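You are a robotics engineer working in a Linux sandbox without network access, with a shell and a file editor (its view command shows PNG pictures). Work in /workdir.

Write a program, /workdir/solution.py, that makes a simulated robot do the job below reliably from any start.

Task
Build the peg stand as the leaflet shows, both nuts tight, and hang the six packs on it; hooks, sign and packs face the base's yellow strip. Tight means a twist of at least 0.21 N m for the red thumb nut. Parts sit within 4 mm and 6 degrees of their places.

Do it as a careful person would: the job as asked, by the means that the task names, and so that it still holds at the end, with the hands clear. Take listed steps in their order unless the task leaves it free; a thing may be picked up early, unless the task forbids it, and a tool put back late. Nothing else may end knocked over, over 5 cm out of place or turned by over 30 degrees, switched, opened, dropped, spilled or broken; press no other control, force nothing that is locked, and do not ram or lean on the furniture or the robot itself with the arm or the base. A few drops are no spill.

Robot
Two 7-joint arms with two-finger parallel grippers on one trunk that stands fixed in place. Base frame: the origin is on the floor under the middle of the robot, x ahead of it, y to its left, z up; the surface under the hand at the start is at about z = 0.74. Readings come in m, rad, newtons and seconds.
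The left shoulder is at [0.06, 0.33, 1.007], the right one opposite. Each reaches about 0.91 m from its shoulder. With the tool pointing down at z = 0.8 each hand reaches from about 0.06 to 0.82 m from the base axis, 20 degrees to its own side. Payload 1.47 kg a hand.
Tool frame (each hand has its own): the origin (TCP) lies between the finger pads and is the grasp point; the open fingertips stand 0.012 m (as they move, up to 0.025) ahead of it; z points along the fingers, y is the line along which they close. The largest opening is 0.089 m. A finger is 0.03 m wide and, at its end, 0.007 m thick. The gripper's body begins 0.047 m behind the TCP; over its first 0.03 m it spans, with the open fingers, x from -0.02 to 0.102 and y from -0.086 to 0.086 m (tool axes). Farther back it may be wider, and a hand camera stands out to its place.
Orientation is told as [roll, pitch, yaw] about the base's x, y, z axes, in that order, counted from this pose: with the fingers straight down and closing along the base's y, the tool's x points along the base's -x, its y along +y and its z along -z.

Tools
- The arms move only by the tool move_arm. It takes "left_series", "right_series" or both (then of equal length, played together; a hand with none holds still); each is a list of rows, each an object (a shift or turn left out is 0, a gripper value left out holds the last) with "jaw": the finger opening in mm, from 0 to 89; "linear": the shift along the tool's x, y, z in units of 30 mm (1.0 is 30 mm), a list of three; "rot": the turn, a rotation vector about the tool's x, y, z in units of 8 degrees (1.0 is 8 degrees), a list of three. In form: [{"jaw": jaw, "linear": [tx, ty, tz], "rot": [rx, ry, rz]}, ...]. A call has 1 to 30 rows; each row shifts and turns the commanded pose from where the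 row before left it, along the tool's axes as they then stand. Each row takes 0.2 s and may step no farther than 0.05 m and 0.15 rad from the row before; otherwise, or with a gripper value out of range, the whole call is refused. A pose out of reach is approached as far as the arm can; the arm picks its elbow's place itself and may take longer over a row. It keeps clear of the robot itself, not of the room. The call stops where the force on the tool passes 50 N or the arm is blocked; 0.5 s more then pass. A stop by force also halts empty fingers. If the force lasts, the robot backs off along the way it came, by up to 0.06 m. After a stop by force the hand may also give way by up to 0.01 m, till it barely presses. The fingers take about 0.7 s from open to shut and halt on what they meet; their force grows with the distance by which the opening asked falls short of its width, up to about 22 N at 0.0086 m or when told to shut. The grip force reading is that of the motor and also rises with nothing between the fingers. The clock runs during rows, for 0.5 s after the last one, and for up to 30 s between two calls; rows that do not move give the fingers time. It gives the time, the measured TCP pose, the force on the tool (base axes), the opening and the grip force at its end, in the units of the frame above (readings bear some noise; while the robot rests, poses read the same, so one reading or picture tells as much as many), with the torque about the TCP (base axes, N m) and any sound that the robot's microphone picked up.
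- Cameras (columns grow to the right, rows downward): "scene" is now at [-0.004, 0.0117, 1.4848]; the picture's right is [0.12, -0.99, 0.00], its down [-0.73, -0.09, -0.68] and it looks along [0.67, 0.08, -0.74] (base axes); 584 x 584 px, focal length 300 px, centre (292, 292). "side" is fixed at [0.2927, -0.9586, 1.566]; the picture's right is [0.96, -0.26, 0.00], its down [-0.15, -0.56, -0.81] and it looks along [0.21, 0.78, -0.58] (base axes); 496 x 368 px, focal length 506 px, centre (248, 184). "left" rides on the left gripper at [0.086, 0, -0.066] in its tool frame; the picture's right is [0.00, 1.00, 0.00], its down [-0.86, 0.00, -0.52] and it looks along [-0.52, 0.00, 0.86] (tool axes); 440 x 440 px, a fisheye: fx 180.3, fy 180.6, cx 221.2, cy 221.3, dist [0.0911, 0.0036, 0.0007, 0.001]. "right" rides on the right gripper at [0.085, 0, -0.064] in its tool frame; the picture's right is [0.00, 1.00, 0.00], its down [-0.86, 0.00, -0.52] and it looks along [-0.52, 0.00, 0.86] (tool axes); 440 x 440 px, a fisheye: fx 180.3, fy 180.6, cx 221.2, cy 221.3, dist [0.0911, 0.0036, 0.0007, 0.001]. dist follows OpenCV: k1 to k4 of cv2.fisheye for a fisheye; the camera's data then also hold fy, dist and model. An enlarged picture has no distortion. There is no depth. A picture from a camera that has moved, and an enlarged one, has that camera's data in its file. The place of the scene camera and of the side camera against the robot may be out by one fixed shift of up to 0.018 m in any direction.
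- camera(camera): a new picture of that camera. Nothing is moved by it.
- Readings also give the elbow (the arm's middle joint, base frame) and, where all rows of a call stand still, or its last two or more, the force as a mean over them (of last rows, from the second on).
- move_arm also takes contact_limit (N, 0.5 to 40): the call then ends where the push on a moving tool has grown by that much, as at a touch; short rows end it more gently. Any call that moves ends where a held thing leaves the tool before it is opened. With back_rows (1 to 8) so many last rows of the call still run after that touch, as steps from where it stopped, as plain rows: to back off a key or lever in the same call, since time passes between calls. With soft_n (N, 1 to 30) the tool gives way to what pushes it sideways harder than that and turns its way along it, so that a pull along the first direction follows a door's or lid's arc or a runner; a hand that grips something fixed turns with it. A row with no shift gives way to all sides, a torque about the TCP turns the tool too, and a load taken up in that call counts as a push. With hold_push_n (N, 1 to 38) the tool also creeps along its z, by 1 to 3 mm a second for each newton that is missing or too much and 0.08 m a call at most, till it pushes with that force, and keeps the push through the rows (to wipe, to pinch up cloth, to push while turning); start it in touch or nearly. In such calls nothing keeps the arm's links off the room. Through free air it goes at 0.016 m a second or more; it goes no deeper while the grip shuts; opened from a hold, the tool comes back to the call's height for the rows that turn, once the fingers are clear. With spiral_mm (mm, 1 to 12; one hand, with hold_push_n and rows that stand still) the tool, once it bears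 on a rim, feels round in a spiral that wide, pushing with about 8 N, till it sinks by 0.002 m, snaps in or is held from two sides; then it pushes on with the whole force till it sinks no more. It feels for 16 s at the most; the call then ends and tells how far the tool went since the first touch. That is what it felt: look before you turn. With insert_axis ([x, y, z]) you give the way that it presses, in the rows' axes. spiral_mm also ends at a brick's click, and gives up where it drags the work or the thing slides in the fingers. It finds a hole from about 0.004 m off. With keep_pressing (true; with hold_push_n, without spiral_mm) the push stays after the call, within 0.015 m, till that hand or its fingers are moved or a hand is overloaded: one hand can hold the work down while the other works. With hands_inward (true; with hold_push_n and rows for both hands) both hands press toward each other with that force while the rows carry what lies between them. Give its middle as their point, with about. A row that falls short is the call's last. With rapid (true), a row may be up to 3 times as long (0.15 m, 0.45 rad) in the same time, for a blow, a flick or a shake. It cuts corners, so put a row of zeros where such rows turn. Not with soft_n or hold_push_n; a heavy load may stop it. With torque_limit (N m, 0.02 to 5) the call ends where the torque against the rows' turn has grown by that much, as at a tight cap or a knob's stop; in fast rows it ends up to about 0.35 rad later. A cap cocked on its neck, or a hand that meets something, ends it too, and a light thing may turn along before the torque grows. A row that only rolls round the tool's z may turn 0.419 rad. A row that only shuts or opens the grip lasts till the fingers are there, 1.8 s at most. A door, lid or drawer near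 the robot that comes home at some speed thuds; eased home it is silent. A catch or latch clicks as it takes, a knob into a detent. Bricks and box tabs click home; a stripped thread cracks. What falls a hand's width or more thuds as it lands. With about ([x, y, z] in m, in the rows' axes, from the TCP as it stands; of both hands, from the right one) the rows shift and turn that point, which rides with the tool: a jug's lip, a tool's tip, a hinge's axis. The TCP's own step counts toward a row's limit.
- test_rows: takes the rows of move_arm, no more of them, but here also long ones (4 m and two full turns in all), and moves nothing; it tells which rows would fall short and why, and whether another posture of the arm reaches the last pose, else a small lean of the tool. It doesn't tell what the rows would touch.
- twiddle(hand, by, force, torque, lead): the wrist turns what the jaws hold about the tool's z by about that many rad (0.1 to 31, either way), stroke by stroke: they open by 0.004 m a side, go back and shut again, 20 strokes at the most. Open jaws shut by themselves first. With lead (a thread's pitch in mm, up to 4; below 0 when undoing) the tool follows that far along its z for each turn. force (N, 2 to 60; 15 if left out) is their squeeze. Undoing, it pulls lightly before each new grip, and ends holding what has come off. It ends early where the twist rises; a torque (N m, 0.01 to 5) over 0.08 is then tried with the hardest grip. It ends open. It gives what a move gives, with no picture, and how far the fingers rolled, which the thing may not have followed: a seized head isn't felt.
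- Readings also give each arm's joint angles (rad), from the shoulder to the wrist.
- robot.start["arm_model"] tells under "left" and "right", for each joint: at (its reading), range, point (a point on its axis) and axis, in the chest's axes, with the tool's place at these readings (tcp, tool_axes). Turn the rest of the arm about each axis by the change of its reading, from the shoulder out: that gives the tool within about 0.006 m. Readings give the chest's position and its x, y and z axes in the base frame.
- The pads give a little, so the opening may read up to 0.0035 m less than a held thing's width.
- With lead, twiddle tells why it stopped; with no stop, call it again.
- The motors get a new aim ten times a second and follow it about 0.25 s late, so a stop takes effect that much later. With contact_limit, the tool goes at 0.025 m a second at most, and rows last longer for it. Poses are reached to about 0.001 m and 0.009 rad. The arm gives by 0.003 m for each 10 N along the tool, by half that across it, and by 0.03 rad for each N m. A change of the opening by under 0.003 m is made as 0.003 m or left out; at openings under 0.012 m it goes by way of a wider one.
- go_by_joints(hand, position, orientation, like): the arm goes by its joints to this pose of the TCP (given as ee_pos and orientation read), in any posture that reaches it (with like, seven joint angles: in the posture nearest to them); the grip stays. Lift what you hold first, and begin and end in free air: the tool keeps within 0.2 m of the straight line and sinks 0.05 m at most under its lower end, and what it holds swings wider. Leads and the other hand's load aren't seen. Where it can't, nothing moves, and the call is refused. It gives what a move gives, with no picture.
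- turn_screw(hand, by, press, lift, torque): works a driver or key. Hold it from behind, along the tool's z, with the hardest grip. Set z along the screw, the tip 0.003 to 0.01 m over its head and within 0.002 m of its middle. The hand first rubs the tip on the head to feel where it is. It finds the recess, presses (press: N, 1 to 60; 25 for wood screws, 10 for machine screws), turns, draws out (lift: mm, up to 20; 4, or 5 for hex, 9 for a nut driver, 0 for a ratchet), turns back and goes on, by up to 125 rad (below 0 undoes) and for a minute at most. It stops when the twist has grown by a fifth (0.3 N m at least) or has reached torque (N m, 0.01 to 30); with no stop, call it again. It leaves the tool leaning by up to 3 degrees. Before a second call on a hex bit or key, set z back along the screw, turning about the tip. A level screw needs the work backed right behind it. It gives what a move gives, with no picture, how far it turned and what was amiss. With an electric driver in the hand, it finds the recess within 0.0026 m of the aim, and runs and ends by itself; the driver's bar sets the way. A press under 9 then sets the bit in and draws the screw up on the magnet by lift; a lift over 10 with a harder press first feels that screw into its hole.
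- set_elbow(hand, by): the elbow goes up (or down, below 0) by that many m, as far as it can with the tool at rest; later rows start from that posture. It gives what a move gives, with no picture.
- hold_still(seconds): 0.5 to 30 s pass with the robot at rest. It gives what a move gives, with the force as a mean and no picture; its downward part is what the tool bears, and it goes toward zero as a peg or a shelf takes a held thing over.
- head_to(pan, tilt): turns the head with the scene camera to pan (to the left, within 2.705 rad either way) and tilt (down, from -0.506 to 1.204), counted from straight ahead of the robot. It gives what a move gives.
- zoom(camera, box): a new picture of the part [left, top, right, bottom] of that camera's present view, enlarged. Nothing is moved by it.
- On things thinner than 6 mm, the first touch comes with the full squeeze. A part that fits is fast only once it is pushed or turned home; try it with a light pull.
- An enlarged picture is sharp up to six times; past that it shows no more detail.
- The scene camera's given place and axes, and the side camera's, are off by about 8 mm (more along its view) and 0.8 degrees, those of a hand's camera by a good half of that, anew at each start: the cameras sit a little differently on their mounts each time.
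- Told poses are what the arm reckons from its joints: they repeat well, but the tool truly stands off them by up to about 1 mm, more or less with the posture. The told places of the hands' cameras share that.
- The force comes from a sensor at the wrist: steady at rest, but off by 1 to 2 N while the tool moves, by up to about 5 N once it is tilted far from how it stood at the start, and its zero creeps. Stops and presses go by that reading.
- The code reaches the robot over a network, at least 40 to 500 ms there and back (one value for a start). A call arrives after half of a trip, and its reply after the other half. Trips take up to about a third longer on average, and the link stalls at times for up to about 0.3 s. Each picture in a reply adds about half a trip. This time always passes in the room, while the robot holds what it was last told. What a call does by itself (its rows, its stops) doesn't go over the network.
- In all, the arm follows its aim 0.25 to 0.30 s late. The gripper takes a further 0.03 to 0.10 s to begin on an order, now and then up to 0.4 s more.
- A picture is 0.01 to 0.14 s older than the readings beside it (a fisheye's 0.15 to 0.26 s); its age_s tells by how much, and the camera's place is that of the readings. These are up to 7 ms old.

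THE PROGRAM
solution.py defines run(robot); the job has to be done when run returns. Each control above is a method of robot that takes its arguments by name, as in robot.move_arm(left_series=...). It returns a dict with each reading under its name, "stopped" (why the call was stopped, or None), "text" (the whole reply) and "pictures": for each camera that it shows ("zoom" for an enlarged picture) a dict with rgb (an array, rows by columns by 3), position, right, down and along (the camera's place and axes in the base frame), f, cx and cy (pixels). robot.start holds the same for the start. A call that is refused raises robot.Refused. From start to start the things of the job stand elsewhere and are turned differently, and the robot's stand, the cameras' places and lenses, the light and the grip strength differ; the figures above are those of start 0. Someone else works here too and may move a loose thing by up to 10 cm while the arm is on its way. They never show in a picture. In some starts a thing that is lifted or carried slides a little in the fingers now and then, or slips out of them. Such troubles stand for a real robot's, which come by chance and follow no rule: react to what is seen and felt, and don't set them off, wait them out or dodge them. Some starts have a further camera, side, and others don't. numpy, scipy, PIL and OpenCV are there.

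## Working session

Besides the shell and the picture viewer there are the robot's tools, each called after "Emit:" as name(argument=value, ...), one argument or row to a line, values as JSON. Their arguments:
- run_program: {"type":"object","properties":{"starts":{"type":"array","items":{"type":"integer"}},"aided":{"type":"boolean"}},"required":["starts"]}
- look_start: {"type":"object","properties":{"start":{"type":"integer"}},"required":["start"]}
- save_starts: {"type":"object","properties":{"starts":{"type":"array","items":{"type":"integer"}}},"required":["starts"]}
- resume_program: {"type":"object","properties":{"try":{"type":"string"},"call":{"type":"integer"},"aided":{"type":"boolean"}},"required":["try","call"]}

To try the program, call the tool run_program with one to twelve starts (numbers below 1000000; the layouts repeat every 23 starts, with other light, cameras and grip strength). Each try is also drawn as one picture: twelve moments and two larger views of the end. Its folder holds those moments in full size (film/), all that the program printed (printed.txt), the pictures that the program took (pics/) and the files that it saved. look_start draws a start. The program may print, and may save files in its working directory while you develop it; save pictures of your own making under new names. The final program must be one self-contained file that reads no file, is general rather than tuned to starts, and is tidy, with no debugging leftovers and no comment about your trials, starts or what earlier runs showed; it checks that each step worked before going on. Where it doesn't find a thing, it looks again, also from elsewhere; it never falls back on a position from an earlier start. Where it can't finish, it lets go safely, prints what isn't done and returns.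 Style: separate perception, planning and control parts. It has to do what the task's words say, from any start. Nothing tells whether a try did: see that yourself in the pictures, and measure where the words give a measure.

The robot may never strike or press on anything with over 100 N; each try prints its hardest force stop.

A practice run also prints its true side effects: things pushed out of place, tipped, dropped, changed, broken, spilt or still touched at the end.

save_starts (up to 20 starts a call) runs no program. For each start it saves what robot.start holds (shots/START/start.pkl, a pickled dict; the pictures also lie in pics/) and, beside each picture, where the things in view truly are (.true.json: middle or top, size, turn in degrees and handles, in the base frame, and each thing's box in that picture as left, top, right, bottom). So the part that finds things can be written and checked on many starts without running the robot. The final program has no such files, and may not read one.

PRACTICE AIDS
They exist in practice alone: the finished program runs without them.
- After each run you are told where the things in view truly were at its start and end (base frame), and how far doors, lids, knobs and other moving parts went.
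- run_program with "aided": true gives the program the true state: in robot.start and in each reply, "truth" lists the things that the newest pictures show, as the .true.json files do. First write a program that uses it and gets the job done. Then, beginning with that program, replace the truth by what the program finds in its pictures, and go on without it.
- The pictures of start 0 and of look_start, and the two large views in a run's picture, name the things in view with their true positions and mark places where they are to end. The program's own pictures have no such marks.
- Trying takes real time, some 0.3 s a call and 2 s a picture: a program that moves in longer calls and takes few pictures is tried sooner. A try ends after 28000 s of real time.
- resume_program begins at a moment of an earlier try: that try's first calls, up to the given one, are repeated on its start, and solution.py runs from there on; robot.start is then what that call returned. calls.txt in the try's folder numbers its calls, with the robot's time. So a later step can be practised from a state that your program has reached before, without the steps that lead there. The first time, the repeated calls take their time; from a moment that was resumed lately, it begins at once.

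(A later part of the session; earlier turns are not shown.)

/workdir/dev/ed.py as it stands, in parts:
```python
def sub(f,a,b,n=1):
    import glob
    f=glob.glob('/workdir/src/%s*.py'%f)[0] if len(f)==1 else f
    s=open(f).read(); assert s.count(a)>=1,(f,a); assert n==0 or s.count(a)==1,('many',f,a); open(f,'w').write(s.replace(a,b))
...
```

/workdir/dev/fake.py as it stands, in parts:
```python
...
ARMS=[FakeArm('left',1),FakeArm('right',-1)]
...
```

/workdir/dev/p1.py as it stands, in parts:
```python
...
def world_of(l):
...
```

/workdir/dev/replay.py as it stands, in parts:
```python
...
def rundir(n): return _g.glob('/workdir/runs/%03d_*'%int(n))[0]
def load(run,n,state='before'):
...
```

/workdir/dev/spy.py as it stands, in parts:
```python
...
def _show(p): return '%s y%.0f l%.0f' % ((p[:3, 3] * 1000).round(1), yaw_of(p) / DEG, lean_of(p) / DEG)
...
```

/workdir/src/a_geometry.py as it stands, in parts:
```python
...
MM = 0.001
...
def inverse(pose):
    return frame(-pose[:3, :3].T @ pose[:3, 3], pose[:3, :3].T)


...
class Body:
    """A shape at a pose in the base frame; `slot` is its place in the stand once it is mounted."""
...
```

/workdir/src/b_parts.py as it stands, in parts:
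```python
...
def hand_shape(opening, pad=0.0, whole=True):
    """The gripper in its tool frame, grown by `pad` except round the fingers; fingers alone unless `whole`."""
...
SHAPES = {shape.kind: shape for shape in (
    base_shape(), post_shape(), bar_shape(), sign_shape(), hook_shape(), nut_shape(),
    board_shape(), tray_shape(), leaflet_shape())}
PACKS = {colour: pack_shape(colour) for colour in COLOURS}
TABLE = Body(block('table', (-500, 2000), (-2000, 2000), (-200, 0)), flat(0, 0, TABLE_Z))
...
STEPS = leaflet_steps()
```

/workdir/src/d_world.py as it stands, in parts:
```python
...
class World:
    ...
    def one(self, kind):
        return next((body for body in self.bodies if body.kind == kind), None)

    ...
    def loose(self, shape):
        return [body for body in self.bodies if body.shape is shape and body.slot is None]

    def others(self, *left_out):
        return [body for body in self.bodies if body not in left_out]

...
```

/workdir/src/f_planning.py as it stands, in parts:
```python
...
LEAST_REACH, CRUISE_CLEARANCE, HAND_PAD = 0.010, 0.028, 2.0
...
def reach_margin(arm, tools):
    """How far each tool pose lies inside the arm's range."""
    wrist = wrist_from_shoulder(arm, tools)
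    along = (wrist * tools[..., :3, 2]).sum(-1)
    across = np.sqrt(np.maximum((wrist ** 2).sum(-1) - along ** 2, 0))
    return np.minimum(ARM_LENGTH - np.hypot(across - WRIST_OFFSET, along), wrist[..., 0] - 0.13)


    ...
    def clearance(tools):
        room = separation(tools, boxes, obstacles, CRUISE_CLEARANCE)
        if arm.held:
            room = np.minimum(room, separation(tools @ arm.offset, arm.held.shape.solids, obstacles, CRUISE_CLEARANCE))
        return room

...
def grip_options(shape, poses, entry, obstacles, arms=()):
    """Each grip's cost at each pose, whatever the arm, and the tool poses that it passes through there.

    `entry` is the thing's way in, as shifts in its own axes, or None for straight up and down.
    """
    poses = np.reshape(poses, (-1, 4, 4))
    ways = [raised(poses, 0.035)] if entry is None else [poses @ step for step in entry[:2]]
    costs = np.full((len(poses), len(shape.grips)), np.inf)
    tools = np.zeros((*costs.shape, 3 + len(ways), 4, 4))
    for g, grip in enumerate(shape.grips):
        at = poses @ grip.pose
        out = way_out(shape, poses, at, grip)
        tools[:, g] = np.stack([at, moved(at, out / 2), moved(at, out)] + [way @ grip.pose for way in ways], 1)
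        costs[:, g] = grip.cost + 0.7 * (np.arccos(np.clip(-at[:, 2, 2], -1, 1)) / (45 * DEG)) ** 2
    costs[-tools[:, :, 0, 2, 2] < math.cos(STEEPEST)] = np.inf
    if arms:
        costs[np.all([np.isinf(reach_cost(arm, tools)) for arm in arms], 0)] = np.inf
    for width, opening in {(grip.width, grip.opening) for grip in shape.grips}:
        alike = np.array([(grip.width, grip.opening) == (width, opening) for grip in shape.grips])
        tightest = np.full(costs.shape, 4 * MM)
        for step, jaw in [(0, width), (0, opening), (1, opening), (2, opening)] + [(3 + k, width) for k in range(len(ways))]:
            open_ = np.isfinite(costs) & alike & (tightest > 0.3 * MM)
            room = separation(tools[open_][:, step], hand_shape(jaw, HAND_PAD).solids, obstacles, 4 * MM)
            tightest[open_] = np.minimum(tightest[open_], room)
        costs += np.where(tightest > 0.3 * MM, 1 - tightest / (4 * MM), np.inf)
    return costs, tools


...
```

```bash
cd /workdir && cat src/g_*.py src/h_*.py
```

```text
# ---------------------------------------------------------------------------
# Control: the robot
# ---------------------------------------------------------------------------

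ROW_SHIFT, ROW_TURN, ROWS_PER_CALL = 0.030, 8 * DEG, 30
FREE_STEP, CARRY_STEP, FINE_STEP = 0.045, 0.028, 0.005


def rows_through(poses, step):
    """Rows that lead from the first pose through the others; poses that lie close together share a row."""
    rows, last = [], poses[0]
    for pose, following in zip(poses[1:], [*poses[2:], None]):
        if following is not None and step > FINE_STEP and np.all(np.array(gap(last, following)) < (step, 0.145)):
            continue
        distance, angle = gap(last, pose)
        count = max(1, math.ceil(distance / step), math.ceil(angle / 0.145))
        for k in range(count):
            twist = twist_between(blend(last, pose, k / count), blend(last, pose, (k + 1) / count))
            rows.append({'linear': (twist[:3] / ROW_SHIFT).tolist(), 'rot': (twist[3:] / ROW_TURN).tolist()})
        last = pose
    return rows


class Rig:
    """The robot and its latest readings."""

    def __init__(self, robot):
        self.robot, self.readings = robot, dict(robot.start)
        self.arms = [Arm(self, 'left', 1), Arm(self, 'right', -1)]

    def call(self, control, **arguments):
        """Works a control. Gives why it stopped, or an empty text."""
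        reply = getattr(self.robot, control)(**arguments)
        self.readings.update(reply)
        for arm in self.arms:
            if arm.held:
                arm.held.pose = arm.pose @ arm.offset
        return reply['stopped'] or ''

    def play(self, series, **options):
        """Plays rows, given by arm, in as many calls as they need."""
        for first in range(0, max(map(len, series.values())), ROWS_PER_CALL):
            stop = self.call('move_arm', **options, **{
                arm.name + '_series': rows[first:first + ROWS_PER_CALL] for arm, rows in series.items()})
            if stop:
                return stop
        return ''

    def picture(self, camera):
        return self.robot.camera(camera=camera)['pictures'][camera]

    def zoom(self, camera, box):
        return self.robot.zoom(camera=camera, box=[float(edge) for edge in box])['pictures']['zoom']

    def limbs(self):
        return [body for arm in self.arms for body in arm.limbs()]


class Arm:
    """One arm with its gripper, and what it holds: the body, the grip and the body's pose in the tool frame."""

    def __init__(self, rig, name, sign):
        self.rig, self.name, self.sign = rig, name, sign
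        self.held = self.grip = self.offset = None
        start = rig.readings
        self.shoulder = np.array(start['chest position']) + start['arm_model'][name]['point'][1]
        self.lens = start['pictures'][name]
        self.eye = inverse(self.pose) @ picture_pose(self.lens)

    def reading(self, name):
        return np.array(self.rig.readings[f'{self.name}_{name}'], float)

    @property
    def pose(self):
        axes = Rotation.from_euler('xyz', self.reading('orientation')).as_matrix() @ FINGERS_DOWN
        return frame(self.reading('ee_pos'), axes)

    @property
    def width(self):
        return float(np.clip(self.reading('grip_width') / MM, 0, 89))

    @property
    def joints(self):
        return self.reading('joint angles')

    @property
    def hand(self):
        return Body(hand_shape(round(self.width)), self.pose)

    def limbs(self):
        """The hand, the forearm and the upper arm."""
        joints = [self.pose[:3, 3] - WRIST_BACK * self.pose[:3, 2], self.reading('elbow'), self.shoulder]
        bodies = [self.hand]
        for a, b in zip(joints, joints[1:]):
            x = unit(b - a)
            y = unit(np.cross(EZ + 0.01 * EX, x))
            link = block('link', (-40, np.linalg.norm(b - a) / MM + 40), (-60, 60), (-65, 65))
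            bodies.append(Body(link, frame(a, np.column_stack([x, y, np.cross(x, y)]))))
        return bodies

    def move(self, *poses, step=FINE_STEP, **options):
        return self.rig.play({self: rows_through([self.pose, *poses], step)}, **options)

    def can_follow(self, poses):
        """Asks the robot whether the arm reaches all along a way."""
        picks = np.unique(np.linspace(0, len(poses) - 1, ROWS_PER_CALL + 1).round().astype(int))
        way = [self.pose] + [poses[k] for k in picks[1:]]
        twists = [twist_between(a, b) for a, b in zip(way, way[1:])]
        rows = [{'linear': (t[:3] / ROW_SHIFT).tolist(), 'rot': (t[3:] / ROW_TURN).tolist()} for t in twists]
        reply = self.rig.robot.test_rows(**{self.name + '_series': rows})
        return not any('fall short' in key for key in reply)

    def change_posture(self, like):
        """Swings the arm into the posture nearest to these joint angles, where the robot allows it."""
        with contextlib.suppress(self.rig.robot.Refused):
            self.rig.call('go_by_joints', hand=self.name, position=self.reading('ee_pos').tolist(),
                          orientation=self.reading('orientation').tolist(), like=[float(angle) for angle in like])

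    def settle(self, pose, **options):
        """Moves to a pose close by and corrects what is left over."""
        for _ in range(3):
            distance, angle = gap(self.pose, pose)
            if distance < 0.6 * MM and angle < 0.6 * DEG:
                break
            stop = self.move(pose, **options)
            if stop:
                return stop
        return ''

    def set_jaw(self, opening):
        return self.rig.play({self: [{'jaw': float(opening)}]})

    def take(self, body, grip):
        self.held, self.grip, self.offset = body, grip, inverse(grip.pose)
        body.pose = self.pose @ self.offset

    def grips_well(self):
        return abs(self.width - self.grip.width) < 1.3

    def grips_anything(self):
        return self.width > self.grip.squeeze + 1.3

    def let_go(self):
        self.set_jaw(self.grip.opening)
        self.held = None

    def feel_in(self, push, radius):
        """Presses down and feels round for the hole."""
        down = self.pose[:3, :3].T @ -EZ
        return self.rig.play({self: [{}] * 6}, hold_push_n=push, spiral_mm=radius, insert_axis=down.tolist())


# ---------------------------------------------------------------------------
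# Control: handling of the parts
# ---------------------------------------------------------------------------

HEAD_TILT = 0.88
NUT_TORQUE, THREAD_PITCH, THREAD_LENGTH = 0.3, 1.0, 6 * MM


class Handler:
    """Carries out the planned moves and checks each of them."""

    def __init__(self, rig, world, observer):
        self.rig, self.world, self.observer = rig, world, observer

    def obstacles(self, arm):
        return self.world.others(arm.held) + [TABLE] + [other.hand for other in self.rig.arms if other is not arm]

    def travel(self, arm, target):
        """Takes the tool through free air to a pose."""
        if np.all(np.array(gap(arm.pose, target)) < (MM, DEG)):
            return
        for way in itertools.islice(routes(arm, target, self.obstacles(arm)), 12):
            if arm.can_follow(way):
                stop = arm.move(*way[1:], step=CARRY_STEP if arm.held else FREE_STEP)
                self.check(arm, stop)
                if np.any(np.array(gap(arm.pose, target)) > (0.01, 4 * DEG)):
                    raise Mishap(f'the {arm.name} hand fell short')
                return
        raise Mishap(f'there is no way for the {arm.name} hand')

    def check(self, arm, stop):
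        """Raises a mishap if a move ended early or the held thing no longer sits as it was gripped."""
        if arm.held and not arm.grips_well():
            raise Mishap(f'the {arm.held.kind} slipped')
        if stop:
            raise Mishap(f'the {arm.name} hand was stopped')

    def park(self):
        """Takes both hands out of the head's view, and undoes the drift of the elbows."""
        for arm in sorted(self.rig.arms, key=lambda arm: -arm.pose[2, 3]):
            if np.linalg.norm(arm.pose[:3, 3] - parking(arm)[:3, 3]) > 0.02:
                self.travel(arm, parking(arm))
            if abs(arm.joints[2]) > 0.45:
                arm.change_posture(plain_posture(arm))

    def pick(self, hop):
        """Looks at a part from close by, grips it and lifts it clear."""
        arm, grip, part = hop.arm, hop.grip, hop.part
        arm.set_jaw(grip.opening)
        tool = hop.source @ grip.pose
        self.travel(arm, moved(tool, way_out(part.shape, hop.source, tool, grip)))
        relation = inverse(part.pose) @ hop.source
        self.observer.inspect(arm, part)
        source = nearest_spin(part.pose, hop.source) if part.kind == 'nut' else part.pose @ relation
        tool = source @ grip.pose
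        others = self.world.others(part) + [TABLE]
        if gap(source, hop.source)[1] > 10 * DEG or Body(hand_shape(grip.opening), tool).clearance(others) < -0.5 * MM:
            return False
        self.travel(arm, moved(tool, way_out(part.shape, source, tool, grip)))
        self.check(arm, arm.move(tool, contact_limit=6) or arm.settle(tool, contact_limit=6))
        arm.set_jaw(grip.squeeze)
        arm.take(part, grip)
        if not arm.grips_well():
            arm.let_go()
            raise Mishap(f'the fingers did not close on the {part.kind} as they should')
        self.check(arm, arm.move(raised(arm.pose, 0.035), step=0.009))
        return True

    def withdraw(self, arm):
        """Opens the fingers and takes them off the thing."""
        part, grip = arm.held, arm.grip
        arm.let_go()
        self.check(arm, arm.move(moved(arm.pose, way_out(part.shape, part.pose, arm.pose, grip)), step=0.01))

    def tool_for(self, arm, pose):
        return pose @ inverse(arm.offset)

    def set_down(self, arm, target):
        """Sets the held thing down on the table."""
        self.travel(arm, self.tool_for(arm, raised(target, 0.035)))
        arm.move(self.tool_for(arm, target), contact_limit=3)
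        self.withdraw(arm)

    def mount(self, arm, slot, target):
        """Brings the held part into its slot and checks that it sits there."""
        part = arm.held
        twin = inverse(self.world.goal(slot)) @ target
        self.travel(arm, self.tool_for(arm, raised(target @ slot.entry[0], 0.012 * (part.kind != 'pack'))))
        if part.kind == 'pack':
            self.hang(arm, slot)
        else:
            self.insert(arm, slot, twin)
        if part.kind == 'nut':
            self.tighten(arm, slot)
        self.withdraw(arm)
        if not self.observer.confirm(arm, part, slot):
            raise Mishap(f'the {slot.name} does not sit in its place')
        part.slot = slot

    def insert(self, arm, slot, twin):
        """Lowers the held part into or onto its seat, feeling for it where it does not go in."""
        kind = arm.held.kind
        for _ in range(3):
            self.check(arm, arm.move(self.tool_for(arm, self.world.goal(slot) @ slot.entry[0] @ twin), contact_limit=4))
            goal = self.observer.align(arm, slot) @ twin
            seated = raised(goal, THREAD_LENGTH if kind == 'nut' else 0.0)
            self.check(arm, arm.settle(self.tool_for(arm, raised(goal, slot.mouth + 3 * MM)), contact_limit=4))
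            arm.move(self.tool_for(arm, raised(seated, -2 * MM)), contact_limit=3 if kind in ('bar', 'sign') else 4)
            self.check(arm, '')
            if arm.held.position[2] > seated[2, 3] + 2.5 * MM:
                arm.feel_in(10, 4)
                self.check(arm, '')
            if arm.held.position[2] < seated[2, 3] + 2.5 * MM:
                return
            self.check(arm, arm.move(raised(arm.pose, 0.012)))
        raise Mishap(f'the {slot.name} does not go in')

    def tighten(self, arm, slot):
        """Spins the held nut down its stud until the twist is reached."""
        nut = arm.held
        for _ in range(6):
            stop = self.rig.call('twiddle', hand=arm.name, by=25, lead=THREAD_PITCH, torque=NUT_TORQUE, force=15)
            if stop:
                break
        if 'rose to the torque' not in stop or nut.position[2] > self.world.goal(slot)[2, 3] + 2.5 * MM:
            arm.let_go()
            raise Mishap(f'the {slot.name} did not run down tight')

    def hang(self, arm, slot):
        """Threads the held pack onto its hook."""
        goal = self.observer.align(arm, slot)
        way = [self.tool_for(arm, goal @ step) for step in slot.entry[1:]]
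        self.check(arm, arm.move(way[0], step=0.008) or arm.settle(way[0]))
        self.check(arm, arm.move(*way[1:], contact_limit=3.5) or arm.settle(way[-1], contact_limit=3.5))
        arm.move(self.tool_for(arm, goal), contact_limit=2)

    def drag_base(self, drag):
        """Pulls the base over the table by its two sockets."""
        base, arms = self.world.one('base'), self.rig.arms
        for arm, grip in zip(arms, drag.grips):
            arm.set_jaw(grip.opening)
            tool = base.pose @ grip.pose
            self.travel(arm, moved(tool, way_out(base.shape, base.pose, tool, grip)))
            self.observer.inspect(arm, base)
        for arm, grip in zip(arms, drag.grips):
            self.check(arm, arm.move(base.pose @ grip.pose, contact_limit=6))
        self.rig.play({arm: [{'jaw': 0.0}] for arm in arms})
        distance, angle = gap(base.pose, drag.target)
        shares = np.linspace(0, 1, 2 + int((distance + 0.15 * angle) / 0.006))
        holds = [inverse(base.pose) @ arm.pose for arm in arms]
        if all(abs(arm.width - grip.width) < 1.5 for arm, grip in zip(arms, drag.grips)):
            ways = [[blend(base.pose, drag.target, share) @ hold for share in shares] for hold in holds]
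            self.rig.play({arm: [row_between(a, b) for a, b in zip(way, way[1:])] for arm, way in zip(arms, ways)})
        self.rig.play({arm: [{'jaw': grip.opening}] for arm, grip in zip(arms, drag.grips)})
        self.rig.play({arm: [row_between(arm.pose, raised(arm.pose, 0.01))] * 6 for arm in arms})
        self.world.put_base(drag.target)

    def make_safe(self):
        """Frees the hands after a mishap and lifts them clear."""
        for arm in self.rig.arms:
            if arm.held and arm.grips_anything():
                floor = self.world.on_floor([arm.held.middle])[0, 2]
                arm.move(raised(arm.pose, floor - arm.held.corners[:, 2].min() - 2 * MM), contact_limit=3)
            if arm.held:
                self.world.forget(arm.held)
                arm.let_go()
            for _ in range(5):
                if arm.hand.clearance(self.world.bodies + [TABLE]) < 0.012 or arm.pose[2, 3] < 0.84:
                    arm.move(tools_of(within_reach(arm, stance_of(raised(arm.pose, 0.03)), 0.005))[0], contact_limit=10)


def nearest_spin(pose, like):
    """The pose of a round thing, spun about its axis so that it is turned most like the given one."""
    between = pose[:3, :3].T @ like[:3, :3]
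    pose = pose @ spin(EZ, math.atan2(between[1, 0] - between[0, 1], between[0, 0] + between[1, 1]))
    return flat(*pose[:3, 3], yaw_of(pose)) if lean_of(pose) < 8 * DEG else pose


def row_between(a, b):
    twist = twist_between(a, b)
    return {'linear': (twist[:3] / ROW_SHIFT).tolist(), 'rot': (twist[3:] / ROW_TURN).tolist()}


# ---------------------------------------------------------------------------
# The job
# ---------------------------------------------------------------------------

TRIES_PER_STEP = 10


class Job:
    def __init__(self, robot):
        self.rig, self.world = Rig(robot), World()
        self.observer = Observer(self.rig, self.world)
        self.handler = Handler(self.rig, self.world, self.observer)

    def undone(self):
        return [slot for slot in STEPS[1:] if not self.world.mounted(slot)]

    def prepare(self):
        """Clears the view, finds the things and calibrates the cameras on the base."""
        self.rig.call('head_to', pan=0.0, tilt=HEAD_TILT)
        self.handler.park()
        table_view, hand_views = self.observer.first_survey(), []
        base = self.world.one('base')
        if base is None:
            raise Mishap('the base is not to be seen')
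        for arm in self.rig.arms:
            for yaw in np.array([15, 110, 250]) * DEG:
                self.handler.travel(arm, vantage(arm, base.position, arm.sign * yaw, 0.2, self.world.bodies))
                hand_views.append(self.observer.hand_view(arm, base.corners, 0.05))
            self.handler.park()
        if not self.observer.calibrate(table_view, [view for view in hand_views if view]):
            raise Mishap('the cameras do not agree on the base')

    def shift(self, hop, slot=None):
        if self.handler.pick(hop):
            if hop.final:
                self.handler.mount(hop.arm, slot, hop.target)
            else:
                self.handler.set_down(hop.arm, hop.target)

    def advance(self, slot):
        """Does the next thing toward filling a slot."""
        arms = self.rig.arms
        drag = plan_drag(self.world, arms) if slot is STEPS[1] else None
        if drag and drag.clearing:
            self.shift(drag.clearing)
        elif drag:
            self.handler.drag_base(drag)
        else:
            hop = plan_step(self.world, arms, slot)
            if hop is None:
                raise Mishap(f'no part for the {slot.name} is found within reach')
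            self.shift(hop, slot)

    def run(self):
        self.prepare()
        tries = collections.Counter()
        while self.undone() and tries[self.undone()[0]] < TRIES_PER_STEP:
            slot = self.undone()[0]
            tries[slot] += 1
            try:
                self.advance(slot)
            except Mishap as mishap:
                print(f'{slot.name}: {mishap}')
                self.handler.make_safe()
            self.handler.park()
            self.observer.survey()


def run(robot):
    job = Job(robot)
    try:
        job.run()
    except (Mishap, robot.Refused) as reason:
        print(f'Stopped: {reason}')
        job.handler.make_safe()
    undone = job.undone()
    print('Not done: ' + ', '.join(slot.name for slot in undone) if undone else 'The peg stand is built and stocked.')
```

```bash
cd /workdir && cat dev/spy.py dev/p1.py dev/pall.sh dev/replay.py dev/env.py dev/fake.py dev/ed.py build.sh; cat /tmp/d1.py; ls dev dev/worlds runs
```

```text
# ===== dev only =====
import sys, pickle, time, traceback
np.set_printoptions(precision=1, suppress=True, linewidth=200)
_NAME = {'peg stand base': 'base', 'cross bar': 'bar', 'header sign': 'sign', 'red thumb nut': 'nut', 'white post': 'post', 'peg hook': 'hook'}
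def _key(shape): return shape.colour if shape.kind == 'pack' else shape.kind
def _show(p): return '%s y%.0f l%.0f' % ((p[:3, 3] * 1000).round(1), yaw_of(p) / DEG, lean_of(p) / DEG)
def _tool(p): s = stance_of(p); return '%s y%.0f t%.0f' % ((p[:3, 3] * 1000).round(1), s[5] / DEG, np.hypot(s[3], s[4]) / DEG)
def _pack(p): return {**p, 'rgb': (cv2.imencode('.png', p['rgb'])[1])}
def snapshot(job):
    w = job.world
    return dict(bodies=[(_key(b.shape), b.pose.copy(), STEPS.index(b.slot) if b.slot else None) for b in w.bodies], clutter=np.packbits(w.clutter),
                cams={n: (c.mount, c.grey) for n, c in job.observer.cameras.items()},
                readings={k: v for k, v in job.rig.readings.items() if k not in ('pictures', 'text', 'truth')},
                held={a.name: (w.bodies.index(a.held), [g is a.grip for g in a.held.shape.grips].index(True), a.offset) for a in job.rig.arms if a.held in w.bodies})
def restore(job, s):
    w = job.world; w.bodies = []; w.clutter = np.unpackbits(s['clutter'])[:w.clutter.size].reshape(w.clutter.shape) if 'clutter' in s else w.clutter
    for k, p, i in s['bodies']:
        b = Body(SHAPES.get(k) or PACKS[k], p); b.slot = STEPS[i] if i else None; w.bodies.append(b)
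    for n, (m, g) in s['cams'].items(): job.observer.cameras[n].mount, job.observer.cameras[n].grey = m, g
    for a in job.rig.arms:
        a.held = None
        if a.name in s['held']:
            i, g, o = s['held'][a.name]; a.held = w.bodies[i]; a.grip = a.held.shape.grips[g]; a.offset = o
class Spy:
    def __init__(s, robot):
        s.r, s.start, s.Refused, s.n, s.pics, s.truth, s.job, s.clock = robot, robot.start, robot.Refused, 0, [], [], None, 0
    def __getattr__(s, name):
        def call(**kw):
            s.n += 1; r = getattr(s.r, name)(**kw); s.clock = r.get('clock', s.clock)
            if name in ('zoom', 'camera'):
                s.pics.append(_pack(list(r['pictures'].values())[-1])); t = r.get('truth') or []
                if isinstance(t, dict): t = t.get('things', [])
                s.truth = list(t) + [u for u in s.truth if all(u['name'] != v['name'] or np.linalg.norm(np.subtract(u['centre'], v['centre'])) > .01 for v in t)]
            elif name == 'test_rows':
                if any('fall short' in k for k in r): print('   #%d test_rows:' % s.n, r['text'][:230].replace('\n', ' '))
            else:
                for h in ('left', 'right'):
                    if h + '_series' in kw or kw.get('hand') == h:
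                        P = frame(r[h + '_ee_pos'], Rotation.from_euler('xyz', r[h + '_orientation']).as_matrix() @ FINGERS_DOWN); rows = kw.get(h + '_series', [])
                        o = ' '.join('%s=%s' % (k[:5], v) for k, v in kw.items() if not k.endswith(('series', 'axis', 'hand')))
                        ex = ' '.join('%s=%s' % (k[-12:], v) for k, v in r.items() if 'rolled' in k or 'since' in k)
                        print('   #%d %.0fs %s %s%s %s %s F%s w%.1f J%s %s %s' % (s.n, s.clock, h[0].upper(), len(rows) or name, ' jaw%.0f' % rows[0]['jaw'] if rows and 'jaw' in rows[0] else '', o, _tool(P), np.array(r[h + '_wrist_force']), r[h + '_grip_width'] * 1000, np.array(r[h + '_joint angles']), (r['stopped'] or '').split(';')[0].replace('stopped in ', '').replace('the force on the tool changed by as much as was asked', 'TOUCH').replace(' (%s hand)' % h, '')[:90], ex))
            return r
        return call
    def err(s, b):
        ts = [t for t in s.truth if _NAME.get(t['name'], t['name'].split()[0]) == _key(b.shape)]
        if not ts: return ''
        t = min(ts, key=lambda t: np.linalg.norm(b.middle - t['centre'])); f = b.shape.folds
        return '%s e%s a%.0f t%.0f/%s' % (_key(b.shape), (b.middle - t['centre']) * 1000, wrap((yaw_of(b.pose) - t['yaw'] * DEG) * f) / f / DEG, lean_of(b.pose) / DEG, t['tilt'])
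def spied(robot):
    sys.stdout = open('log.txt', 'w', buffering=1); spy = Spy(robot); job = spy.job = Job(spy)
    pickle.dump({**{k: v for k, v in robot.start.items() if k != 'pictures'}, 'pictures': {k: _pack(p) for k, p in robot.start.get('pictures', {}).items()}}, open('start.pkl', 'wb'))
    def describe(a):
        if isinstance(a, Arm): return ('arm', a.name)
        if isinstance(a, Slot): return ('slot', STEPS.index(a))
        if isinstance(a, Body): return ('body', job.world.bodies.index(a)) if a in job.world.bodies else None
        if isinstance(a, View): return ('view', a.camera.name, _pack(a.picture), [(b.shape.solids, b.pose) for b in a.screens])
        if isinstance(a, list): return ('list', [describe(x) for x in a])
        return ('raw', a)
    init = View.__init__
    def keep(v, c, p, sc=()): init(v, c, p, sc); v.picture = p
    View.__init__ = keep
    def watch(name):
        f = getattr(job.observer, name)
        def g(*args):
            rec = dict(method=name, args=[describe(a) for a in args], before=snapshot(job)); n = spy.n; spy.pics = []; spy.truth = spy.truth if name == 'calibrate' else []; t0 = time.process_time(); out = 'MISHAP'
            rec['overview'] = _pack(job.observer.overview.picture) if job.observer.overview else None
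            try: out = f(*args); return out
            finally:
                rec.update(pics=spy.pics, truth=spy.truth, after=snapshot(job)); pickle.dump(rec, open('o%04d_%s.pkl' % (n, name), 'wb'))
                bs = [a for a in args if isinstance(a, Body)] + [a.held for a in args if isinstance(a, Arm) and a.held] + [job.world.mounted(h) for a in args if isinstance(a, Slot) and name == 'align' for h in a.hosts]
                lack = [_key(sh) for sh in [*SHAPES.values(), *PACKS.values()] if job.world.lacks(sh) > 0]
                if name in ('survey', 'calibrate'): bs = [b for b in job.world.bodies if spy.err(b) and not b.slot and min(np.linalg.norm(b.middle - t['centre']) for t in spy.truth) > .005]
                print(' o%04d %s %.1fs %s %s %s' % (n, name, time.process_time() - t0, '' if isinstance(out, (np.ndarray, View)) or out is None else out, 'lack %s' % lack if lack else '', '; '.join(spy.err(b) or _key(b.shape) + _show(b.pose) for b in bs if b)))
        setattr(job.observer, name, g)
    for name in ('first_survey', 'calibrate', 'survey', 'search', 'inspect', 'align', 'confirm', 'recheck', 'verify'):
        if hasattr(job.observer, name): watch(name)
    pick, advance = job.handler.pick, job.advance
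    def pick2(hop): print(' HOP', hop.arm.name, _key(hop.part.shape), _show(hop.source), '->', _show(hop.target), 'final' if hop.final else 'relay', 'grip', _tool(hop.grip.pose)); return pick(hop)
    def advance2(slot): print('== %s  #%d %.0fs cpu %.0fs' % (slot.name, spy.n, spy.clock, time.process_time())); pickle.dump(snapshot(job), open('s%04d.pkl' % spy.n, 'wb')); return advance(slot)
    job.handler.pick, job.advance = pick2, advance2
    return spy, job
_run, _Job = run, Job
def run(robot):
    global Job
    t0 = time.time(); spy, job = spied(robot); Job = lambda robot: job
    try: experiment(spy, job) if 'experiment' in globals() else _run(spy)
    except Exception: print(traceback.format_exc()); print('CRASH', traceback.format_exc()[-300:], file=sys.__stdout__)
    finally: Job = _Job
    print('END #%d %.0fs cpu %.0fs real %.0fs' % (spy.n, spy.clock, time.process_time(), time.time() - t0))
# offline planner run on /tmp/world<layout>.pkl (or truth)
exec(open('/workdir/dev/replay.py').read())
exec(open('/workdir/dev/fake.py').read().split('\n',1)[1])
import os
def world_of(l):
    w=World(); s=pickle.load(open('/workdir/dev/worlds/world%d.pkl'%l,'rb')); w.clutter=np.unpackbits(s['clutter'])[:w.clutter.size].reshape(w.clutter.shape)
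    for k,p,i in s['bodies']: w.bodies.append(Body(SHAPES.get(k) or PACKS[k],p))
    w.bodies=[b for b in w.bodies if b.kind!='nut']
    for t in truth(l)+[u for u in truth(230+l) if u['name']=='red thumb nut' and len([t for t in truth(l) if t['name']==u['name']])<2 and all(np.linalg.norm(np.subtract(u['centre'],t['centre']))>.012 for t in truth(l))]:
        if t['name']=='red thumb nut':
            sh=SHAPES['nut']; R=spin(EZ,t['yaw']*DEG)@spin(EY,t['tilt']*DEG); c=np.array(t['centre'])
            def at(a): R2=spin(EZ,a)@R; return Body(sh,moved(R2,c-apply(R2,sh.middle)))
            w.bodies.append(max((at(a) for a in np.arange(0,6.28,.2)),key=lambda b:b.clearance(w.bodies)) if 5<t['tilt']<80 else at(0))
    return w
def hopstr(h):
    a=h.arm; s=stance_of(h.source@h.grip.pose); t=stance_of(h.target@h.grip.pose)
    return '%s %s (%d,%d y%d t%d m%d)->(%d,%d y%d t%d m%d l%d)%s'%(a.name[0].upper(),_key(h.part.shape),s[0]*1e3,s[1]*1e3,s[5]/DEG,np.hypot(s[3],s[4])/DEG,1e3*reach_margin(a,h.source@h.grip.pose),t[0]*1e3,t[1]*1e3,t[5]/DEG,np.hypot(t[3],t[4])/DEG,1e3*reach_margin(a,h.target@h.grip.pose),lean_of(h.target)/DEG,'' if h.final else ' RELAY')
def walk(w,h,slot):
    a=h.arm; P=a.pose; J=a.joints; part=h.part; out=''
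    def go(T,name):
        nonlocal out
        way=next(routes(a,T,w.others(a.held)+[TABLE]),None)
        if way is None: pickle.dump((a.name,a.pose,a.joints,a.width,getattr(a,'offset',None),a.held and _key(a.held.shape),T,[(_key(b.shape),b.pose) for b in w.others(a.held)]),open('/tmp/noroute_%s%d.pkl'%(name,w.l),'wb')); out+=' NOROUTE-'+name; a.pose=T; a.joints=[0]*6+[wrap(a.sign*(stance_of(T)[5]-bearing(a,T))-195*DEG)]; return
        y=present_stance(a)[5]
        for p in way: y+=wrap(stance_of(p)[5]-y)
        a.pose=T; a.joints=[0]*6+[a.sign*(y-bearing(a,T))-195*DEG]
    a.width=h.grip.opening; tool=h.source@h.grip.pose; go(moved(tool,way_out(part.shape,h.source,tool,h.grip)),'pick')
    a.held=part; a.offset=inverse(h.grip.pose); a.width=h.grip.width; a.pose=raised(tool,.035)
    go((raised(h.target@slot.entry[0],0.012*(part.kind!='pack')) if h.final else raised(h.target,.035))@h.grip.pose,'carry')
    a.held=None; part.pose=h.target; a.width=h.grip.opening; tool=h.target@h.grip.pose; a.pose=moved(tool,way_out(part.shape,h.target,tool,h.grip))
    go(parking(a),'park'); return out
def simulate(l,verbose=True):
    w=world_of(l); w.l=l; t0=time.time(); print('=== layout',l,'base',_show(w.one('base').pose)); n=0
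    for slot in STEPS[1:]:
        for k in range(8):
            t=time.time(); drag=plan_drag(w,ARMS) if slot is STEPS[1] else None
            if drag and drag.clearing: h=drag.clearing; pre='clear '
            elif drag: print('  drag to',_show(drag.target),[_tool(drag.target@g.pose) for g in drag.grips],'%.1fs'%(time.time()-t)); w.put_base(drag.target); continue
            else: h=plan_step(w,ARMS,slot); pre=''
            if h is None: pickle.dump(([(_key(b.shape),b.pose,STEPS.index(b.slot) if b.slot else None) for b in w.bodies]),open('/tmp/fail%d.pkl'%l,'wb'))
            if h is None: print('  FAIL',slot.name); b=(w.loose(slot.shape)+[Body(slot.shape)])[0]; w.forget(b); b.pose=w.goal(slot); b.slot=slot; w.bodies.append(b); break
            t=time.time()-t; t1=time.time(); r=walk(w,h,slot); n+=1
            if verbose or r or not h.final or t>3: print('  '+pre+hopstr(h),'%.1fs %.1fs'%(t,time.time()-t1),r)
            if h.final: h.part.pose=w.goal(slot); h.part.slot=slot; break
        else: print('  LOOP',slot.name); return
    print('  hops',n,'%.0fs'%(time.time()-t0),flush=True)
if sys.argv[0].endswith('p1.py'):
    v='-v' in sys.argv; ls=[int(a) for a in sys.argv[1:] if a!='-v'] or [l for l in range(23) if os.path.exists('/workdir/dev/worlds/world%d.pkl'%l)]
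    for l in ls: simulate(l,v)
export OMP_NUM_THREADS=1 OPENBLAS_NUM_THREADS=1; cd /workdir; rm -f /tmp/noroute* /tmp/fail*
(python3 dev/p1.py 1 3 5 7 9 11 13 15 17 19 21 > /tmp/p1 2>&1 &  python3 dev/p1.py 0 2 4 6 8 10 12 14 16 18 20 22 > /tmp/p2 2>&1 ; wait)
cat /tmp/p1 /tmp/p2 | sed -e "s/ l0 \['.*//; s/ 740\. *\]/]/" > /tmp/pp
awk '/^===/{printf "\n%s:",$3} /drag/{printf " drag"} /clear/{printf " clear-%s",$3} /RELAY/&&!/clear/{printf " relay-%s",$2} /FAIL|LOOP|Error/{printf " [%s]",$0} /NOROUTE/{printf " [%s %s %s]",$1,$2,$NF}' /tmp/pp
exec(open('/workdir/dev/env.py').read())
exec(open('/workdir/dev/spy.py').read().split('_run, _Job')[0])
def _un(p): return {**p,'rgb':cv2.imdecode(p['rgb'],1)}
class Replay:
    def __init__(s,start,pics): s.start,s.pics=start,list(pics)
    def zoom(s,**k): return {'pictures':{'zoom':_un(s.pics.pop(0))}}
    def camera(s,camera): return {'pictures':{camera:_un(s.pics.pop(0))}}
def rundir(n): return _g.glob('/workdir/runs/%03d_*'%int(n))[0]
def load(run,n,state='before'):
    d=rundir(run); f=_g.glob(d+'/o%04d_*.pkl'%n)[0] if isinstance(n,int) else sorted(_g.glob(d+'/o*_%s.pkl'%n))[0]
    rec=pickle.load(open(f,'rb')); st=pickle.load(open(d+'/start.pkl','rb')); st['pictures']={k:_un(p) for k,p in st['pictures'].items()}
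    job=Job(Replay(st,rec['pics'])); job.rig.readings.update(rec[state]['readings']); restore(job,rec[state])
    if rec['overview']: job.observer.overview=View(job.observer.cameras['scene'],_un(rec['overview']))
    def un(a):
        if a[0]=='arm': return job.rig.arms[a[1]=='right']
        if a[0]=='slot': return STEPS[a[1]]
        if a[0]=='body': return job.world.bodies[a[1]]
        if a[0]=='list': return [un(x) for x in a[1]]
        if a[0]=='view':
            sc=[]
            for so,p in a[3]: sh=Shape('limb'); sh.solids=so; sc.append(Body(sh,p))
            return View(job.observer.cameras[a[1]],_un(a[2]),sc)
        return a[1]
    job.views=[]
    for m in ('hand_view','scene_view','table_view'):
        def w(*a,f=getattr(job.observer,m),**k):
            v=f(*a,**k); job.views+=[v] if v else []; return v
        setattr(job.observer,m,w)
    job.args=[un(a) for a in rec['args']] if state=='before' else []; job.rec=rec; job.spy=Spy.__new__(Spy); job.spy.truth=rec['truth']
    job.redo=lambda: getattr(job.observer,rec['method'])(*job.args)
    return job
def state(run,n):
    d=rundir(run); s=pickle.load(open(d+'/s%04d.pkl'%n,'rb')); st=pickle.load(open(d+'/start.pkl','rb')); st['pictures']={k:_un(p) for k,p in st['pictures'].items()}
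    job=Job(Replay(st,[])); job.rig.readings.update(s['readings']); restore(job,s); return job
if __name__=='__main__' and sys.argv[0].endswith('replay.py'):
    ims=[]
    for n in sys.argv[2:]:
        job=load(sys.argv[1],int(n))
        try: print(job.rec['method'], type(job.redo()))
        except Mishap as m: print('mishap',m)
        ims+=[draw(v,job.world.bodies,1.4 if v.size[0]<500 else 1.06) for v in job.views]
    mont('/tmp/a.png',ims,3 if ims[0].shape[1]<700 else 1)
import sys; sys.path.insert(0,'/workdir')
import glob as _g, json, pickle, time
for _f in sorted(_g.glob('/workdir/src/*.py')): exec(compile(open(_f).read(),_f,'exec'))
from mont import mont
np.set_printoptions(precision=3, suppress=True, linewidth=200)
def show(p): return '%s rv %s' % ((p[:3, 3] * 1000).round(1), (rotvec(p) / DEG).round(1))
def truth(s):
    T={}
    for f in _g.glob(f'/workdir/shots/{s}/pics/*.true.json'):
        for t in json.load(open(f))['things']: T[(t['name'],tuple(t['centre']))]=t
    return list(T.values())
def draw(v, bodies, k=2):
    im = cv2.resize(np.ascontiguousarray(v.rgb[..., ::-1]), None, fx=k, fy=k, interpolation=cv2.INTER_CUBIC)
    for b in bodies:
        for p in Outline(b, v, [c for c in bodies if c is not b]).pixels:
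            cv2.circle(im, tuple(int(round(((c + .5) * k - .5) * 16)) for c in p), 8, (255, 0, 255), -1, cv2.LINE_AA, 4)
    return im
exec(open('/workdir/dev/env.py').read())
NAME={'peg stand base':'base','cross bar':'bar','header sign':'sign','red thumb nut':'nut','white post':'post','peg hook':'hook'}
class FakeArm:
    def __init__(s,name,sign): s.name,s.sign,s.shoulder,s.held,s.width=name,sign,np.array([.06,.33*sign,1.007]),None,40; s.pose=frame((.467,.565*sign,1.067),tool_axes(sign*2.)); s.joints=[0]*6+[-1.7]
ARMS=[FakeArm('left',1),FakeArm('right',-1)]
def truth_world(s):
    w=World(); T=truth(s)
    for s2 in (s+23,s+46):
        if _g.glob(f'/workdir/shots/{s2}'):
            T+=[t for t in truth(s2) if all(np.linalg.norm(np.array(t['centre'])-u['centre'])>.012 or t['name']!=u['name'] for u in T)]
    for t in T:
        k=NAME.get(t['name'],t['name'].split()[0]); sh=SHAPES.get(k) or PACKS.get(k)
        if not sh: continue
        R=spin(EZ,t['yaw']*DEG)
        if k=='nut' and t['tilt']>5: R=R@spin(EY,t['tilt']*DEG)
        p=moved(R,np.array(t['centre'])-apply(R,sh.middle))
        if k in('base','bar','sign'): p[2,3]=TABLE_Z
        w.bodies.append(Body(sh,p))
    return w
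def sub(f,a,b,n=1):
    import glob
    f=glob.glob('/workdir/src/%s*.py'%f)[0] if len(f)==1 else f
    s=open(f).read(); assert s.count(a)>=1,(f,a); assert n==0 or s.count(a)==1,('many',f,a); open(f,'w').write(s.replace(a,b))
def between(f,a,b,new):
    import glob
    f=glob.glob('/workdir/src/%s*.py'%f)[0] if len(f)==1 else f
    s=open(f).read(); i=s.index(a); j=s.index(b,i+1) if b else len(s); open(f,'w').write(s[:i]+new+s[j:])
#!/bin/bash
# ./build.sh final | dev | <experiment file>
cd /workdir; cat src/*.py > solution.py
if [ "$1" != final ]; then cat dev/spy.py >> solution.py; [ "$1" != dev ] && cat "$1" >> solution.py; fi
python3 -m py_compile solution.py && rm -rf __pycache__; wc -l solution.py
exec(open('/workdir/dev/p1.py').read().replace("sys.argv[0].endswith('p1.py')","False"))
for l in (0,6,13,20):
    w=world_of(l); w.bodies=[]
    for k,p,i in pickle.load(open('/tmp/fail%d.pkl'%l,'rb')):
        b=Body(SHAPES.get(k) or PACKS[k],p); b.slot=STEPS[i] if i else None; w.bodies.append(b)
    slot=STEPS[6]; part=w.loose(slot.shape)[0]; ob=w.others(part)+[TABLE]
    s,take=takings(ARMS,part,ob); give=grip_costs(ARMS,part.shape,w.goal(slot),slot.entry,ob)
    print(l,_show(part.pose),_show(w.goal(slot)),len(part.shape.grips))
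    print(' take',take[0,0].round(1)); print(' give',give[0,0].round(1))
    print(' room',[round(1000*Body(hand_shape(g.opening,HAND_PAD),part.pose@g.pose).clearance(ob),1) for g in part.shape.grips])
    print(' marg',[round(1000*reach_margin(ARMS[0],w.goal(slot)@g.pose)) for g in part.shape.grips])
for f in sorted(_g.glob('/tmp/noroute*')):
    n,P,J,wd,off,held,T,bs=pickle.load(open(f,'rb')); a=ARMS[n=='right']; a.pose,a.joints,a.width,a.offset=P,J,wd,off; a.held=held and Body(SHAPES.get(held) or PACKS[held]); ob=[Body(SHAPES.get(k) or PACKS[k],p) for k,p in bs]+[TABLE]
    def cl(p): 
        c=[(Body(hand_shape(round(wd),HAND_PAD),p).clearance([b]),b.kind) for b in ob]+([(a.held.at(p@off).clearance([b]),'held-'+b.kind) for b in ob] if held else []); c=min(c); return '%.0f %s m%.0f'%(c[0]*1e3,c[1],1e3*reach_margin(a,p))
    print(f[13:],n,held,_tool(P),cl(P),'|',cl(raised(P,.03)),'->',_tool(T),cl(T),'|',cl(raised(T,.03)),cl(raised(T,.06)),cl(raised(T,.12)))
dev:
col.py
dimfit.py
e1.py
e10.py
e11.py
e2.py
e3.py
e4.py
e5.py
e6.py
e7.py
e8.py
e9.py
ed.py
env.py
fake.py
m1.py
m2.py
m3.py
m4.py
m5.py
m6.py
maps.py
p1.py
pall.sh
replay.py
spy.py
t1.py
t2.py
t3.py
viz.py
worlds
x_post.py
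x_prep.py
xlib.py
ylib.py

dev/worlds:
world0.pkl
world1.pkl
world10.pkl
world11.pkl
world12.pkl
world13.pkl
world14.pkl
world15.pkl
world16.pkl
world17.pkl
world18.pkl
world19.pkl
world2.pkl
world20.pkl
world21.pkl
world22.pkl
world3.pkl
world4.pkl
world5.pkl
world6.pkl
world7.pkl
world8.pkl
world9.pkl

runs:
003_start0
004_start0
005_start0
006_start0
007_start16
008_start16
009_start16
010_start16
011_start16
012_start16
013_start16
014_start16
015_start16
016_start0
017_start231
017_start232
017_start233
017_start234
017_start235
017_start236
017_start237
017_start238
017_start239
017_start240
017_start241
017_start242
018_start233
020_start233
020_start238
020_start243
020_start244
020_start245
020_start246
020_start247
020_start248
020_start249
020_start250
020_start251
020_start252
```

View /workdir/start0/pics/000_scene.png

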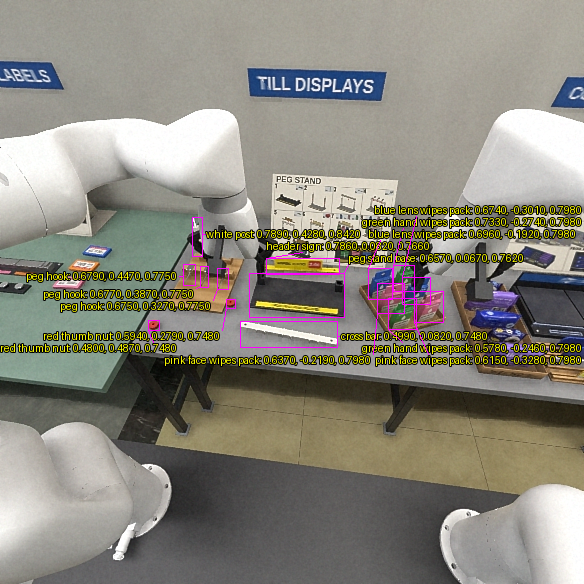

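```bash
cd /workdir && cat > /tmp/d2.py <<'E'
exec(open('/workdir/dev/p1.py').read().replace("sys.argv[0].endswith('p1.py')","False"))
for l in (0,6,13,20):
    w=world_of(l); w.bodies=[]
    for k,p,i in pickle.load(open('/tmp/fail%d.pkl'%l,'rb')):
        b=Body(SHAPES.get(k) or PACKS[k],p); b.slot=STEPS[i] if i else None; w.bodies.append(b)
    slot=STEPS[6]; part=w.loose(slot.shape)[0]; ob=w.others(part)+[TABLE]
    c,t=grip_options(part.shape,part.pose,None,ob)
    print(l,_show(part.pose),c.round(1)); print([ (1000*reach_margin(ARMS[0],t[0,g])).round() for g in range(t.shape[1])][:9])
E
python3 /tmp/d2.py
```

```text
0 [710.1 387.8 781.1] y-91 l4 [[inf inf inf inf inf inf inf inf inf inf inf inf inf inf inf inf inf inf]]
[array([23., 20., 18., 22.]), array([34., 32., 29., 32.]), array([43., 41., 39., 40.]), array([51., 49., 47., 47.]), array([56., 54., 52., 52.]), array([58., 57., 55., 55.]), array([59., 57., 55., 56.]), array([56., 55., 53., 55.]), array([52., 50., 48., 52.])]
6 [569.8 322.4 781.7] y-77 l3 [[inf inf inf inf inf inf inf inf inf inf inf inf inf inf inf inf inf inf]]
[array([217., 216., 215., 217.]), array([219., 218., 216., 217.]), array([217., 215., 213., 213.]), array([210., 209., 207., 206.]), array([201., 199., 197., 196.]), array([188., 186., 183., 183.]), array([172., 170., 167., 169.]), array([155., 152., 148., 152.]), array([136., 132., 128., 135.])]
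13 [707.9 190.1 781.6] y-88 l3 [[inf inf inf inf inf inf inf inf inf inf inf inf inf inf inf inf inf inf]]
[array([73., 73., 72., 73.]), array([71., 71., 70., 70.]), array([66., 65., 64., 64.]), array([58., 57., 55., 55.]), array([47., 46., 44., 44.]), array([34., 32., 30., 31.]), array([19., 17., 14., 16.]), array([ 3.,  0., -3.,  1.]), array([-15., -18., -21., -15.])]
20 [638.7 275.9 781.9] y-78 l2 [[inf inf inf inf inf inf inf inf inf inf inf inf inf inf inf inf inf inf]]
[array([162., 162., 162., 163.]), array([160., 160., 159., 159.]), array([154., 153., 152., 151.]), array([144., 143., 142., 141.]), array([131., 130., 128., 127.]), array([116., 114., 112., 112.]), array([98., 95., 93., 95.]), array([78., 75., 72., 76.]), array([58., 55., 51., 57.])]
```

```bash
cd /workdir && cat >> /tmp/d2.py <<'E'
    g=part.shape.grips[4]
    for st,jaw in ((0,g.width),(0,g.opening),(1,g.opening),(2,g.opening),(3,g.width)):
        print(st,jaw,min((round(1000*Body(hand_shape(jaw,HAND_PAD),t[0,4,st]).clearance([b]),1),b.kind) for b in ob))
    print(_show(w.one('board').pose), (inverse(w.one('board').pose)@part.pose)[:3,3]*1000, [ (inverse(w.one('board').pose)@b.pose)[:3,3]*1000 for b in w.bodies if b.kind=='hook'])
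E
python3 /tmp/d2.py | grep -v array\(
```

```text
0 [710.1 387.8 781.1] y-91 l4 [[inf inf inf inf inf inf inf inf inf inf inf inf inf inf inf inf inf inf]]
0 26.4 (np.float64(-0.8), 'board')
0 42.4 (np.float64(7.2), 'board')
1 42.4 (np.float64(7.2), 'board')
2 42.4 (np.float64(14.4), 'board')
3 26.4 (np.float64(24.1), 'board')
6 [569.8 322.4 781.7] y-77 l3 [[inf inf inf inf inf inf inf inf inf inf inf inf inf inf inf inf inf inf]]
0 26.4 (np.float64(0.1), 'board')
0 42.4 (np.float64(8.1), 'board')
1 42.4 (np.float64(8.1), 'board')
2 42.4 (np.float64(14.6), 'board')
3 26.4 (np.float64(25.0), 'board')
13 [707.9 190.1 781.6] y-88 l3 [[inf inf inf inf inf inf inf inf inf inf inf inf inf inf inf inf inf inf]]
0 26.4 (np.float64(-0.8), 'board')
0 42.4 (np.float64(7.2), 'board')
1 42.4 (np.float64(7.2), 'board')
2 42.4 (np.float64(14.6), 'board')
3 26.4 (np.float64(24.9), 'board')
20 [638.7 275.9 781.9] y-78 l2 [[inf inf inf inf inf inf inf inf inf inf inf inf inf inf inf inf inf inf]]
0 26.4 (np.float64(0.3), 'board')
0 42.4 (np.float64(8.3), 'board')
1 42.4 (np.float64(8.3), 'board')
2 42.4 (np.float64(14.7), 'board')
3 26.4 (np.float64(25.3), 'board')
```

```bash
cd /workdir && python3 - <<'E'
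exec(open('dev/ed.py').read())
sub('f',"""        tightest = np.full(costs.shape, 4 * MM)
        for step, jaw in [(0, width), (0, opening), (1, opening), (2, opening)] + [(3 + k, width) for k in range(len(ways))]:
""","""        tightest = np.full(costs.shape, 4 * MM)
        jaws = [(0, width + 5 * (entry is None)), (0, opening), (1, opening), (2, opening)]
        for step, jaw in jaws + [(3 + k, width) for k in range(len(ways))]:
""")
sub('dev/replay.py',"def rundir(n): return _g.glob('/workdir/runs/%03d_*'%int(n))[0]","def rundir(n):\n    n=str(n).split(':'); return sorted(_g.glob('/workdir/runs/%03d_start%s'%(int(n[0]),n[1] if len(n)>1 else '*')))[0]")
E
./build.sh dev
```

```text
2101 solution.py
```

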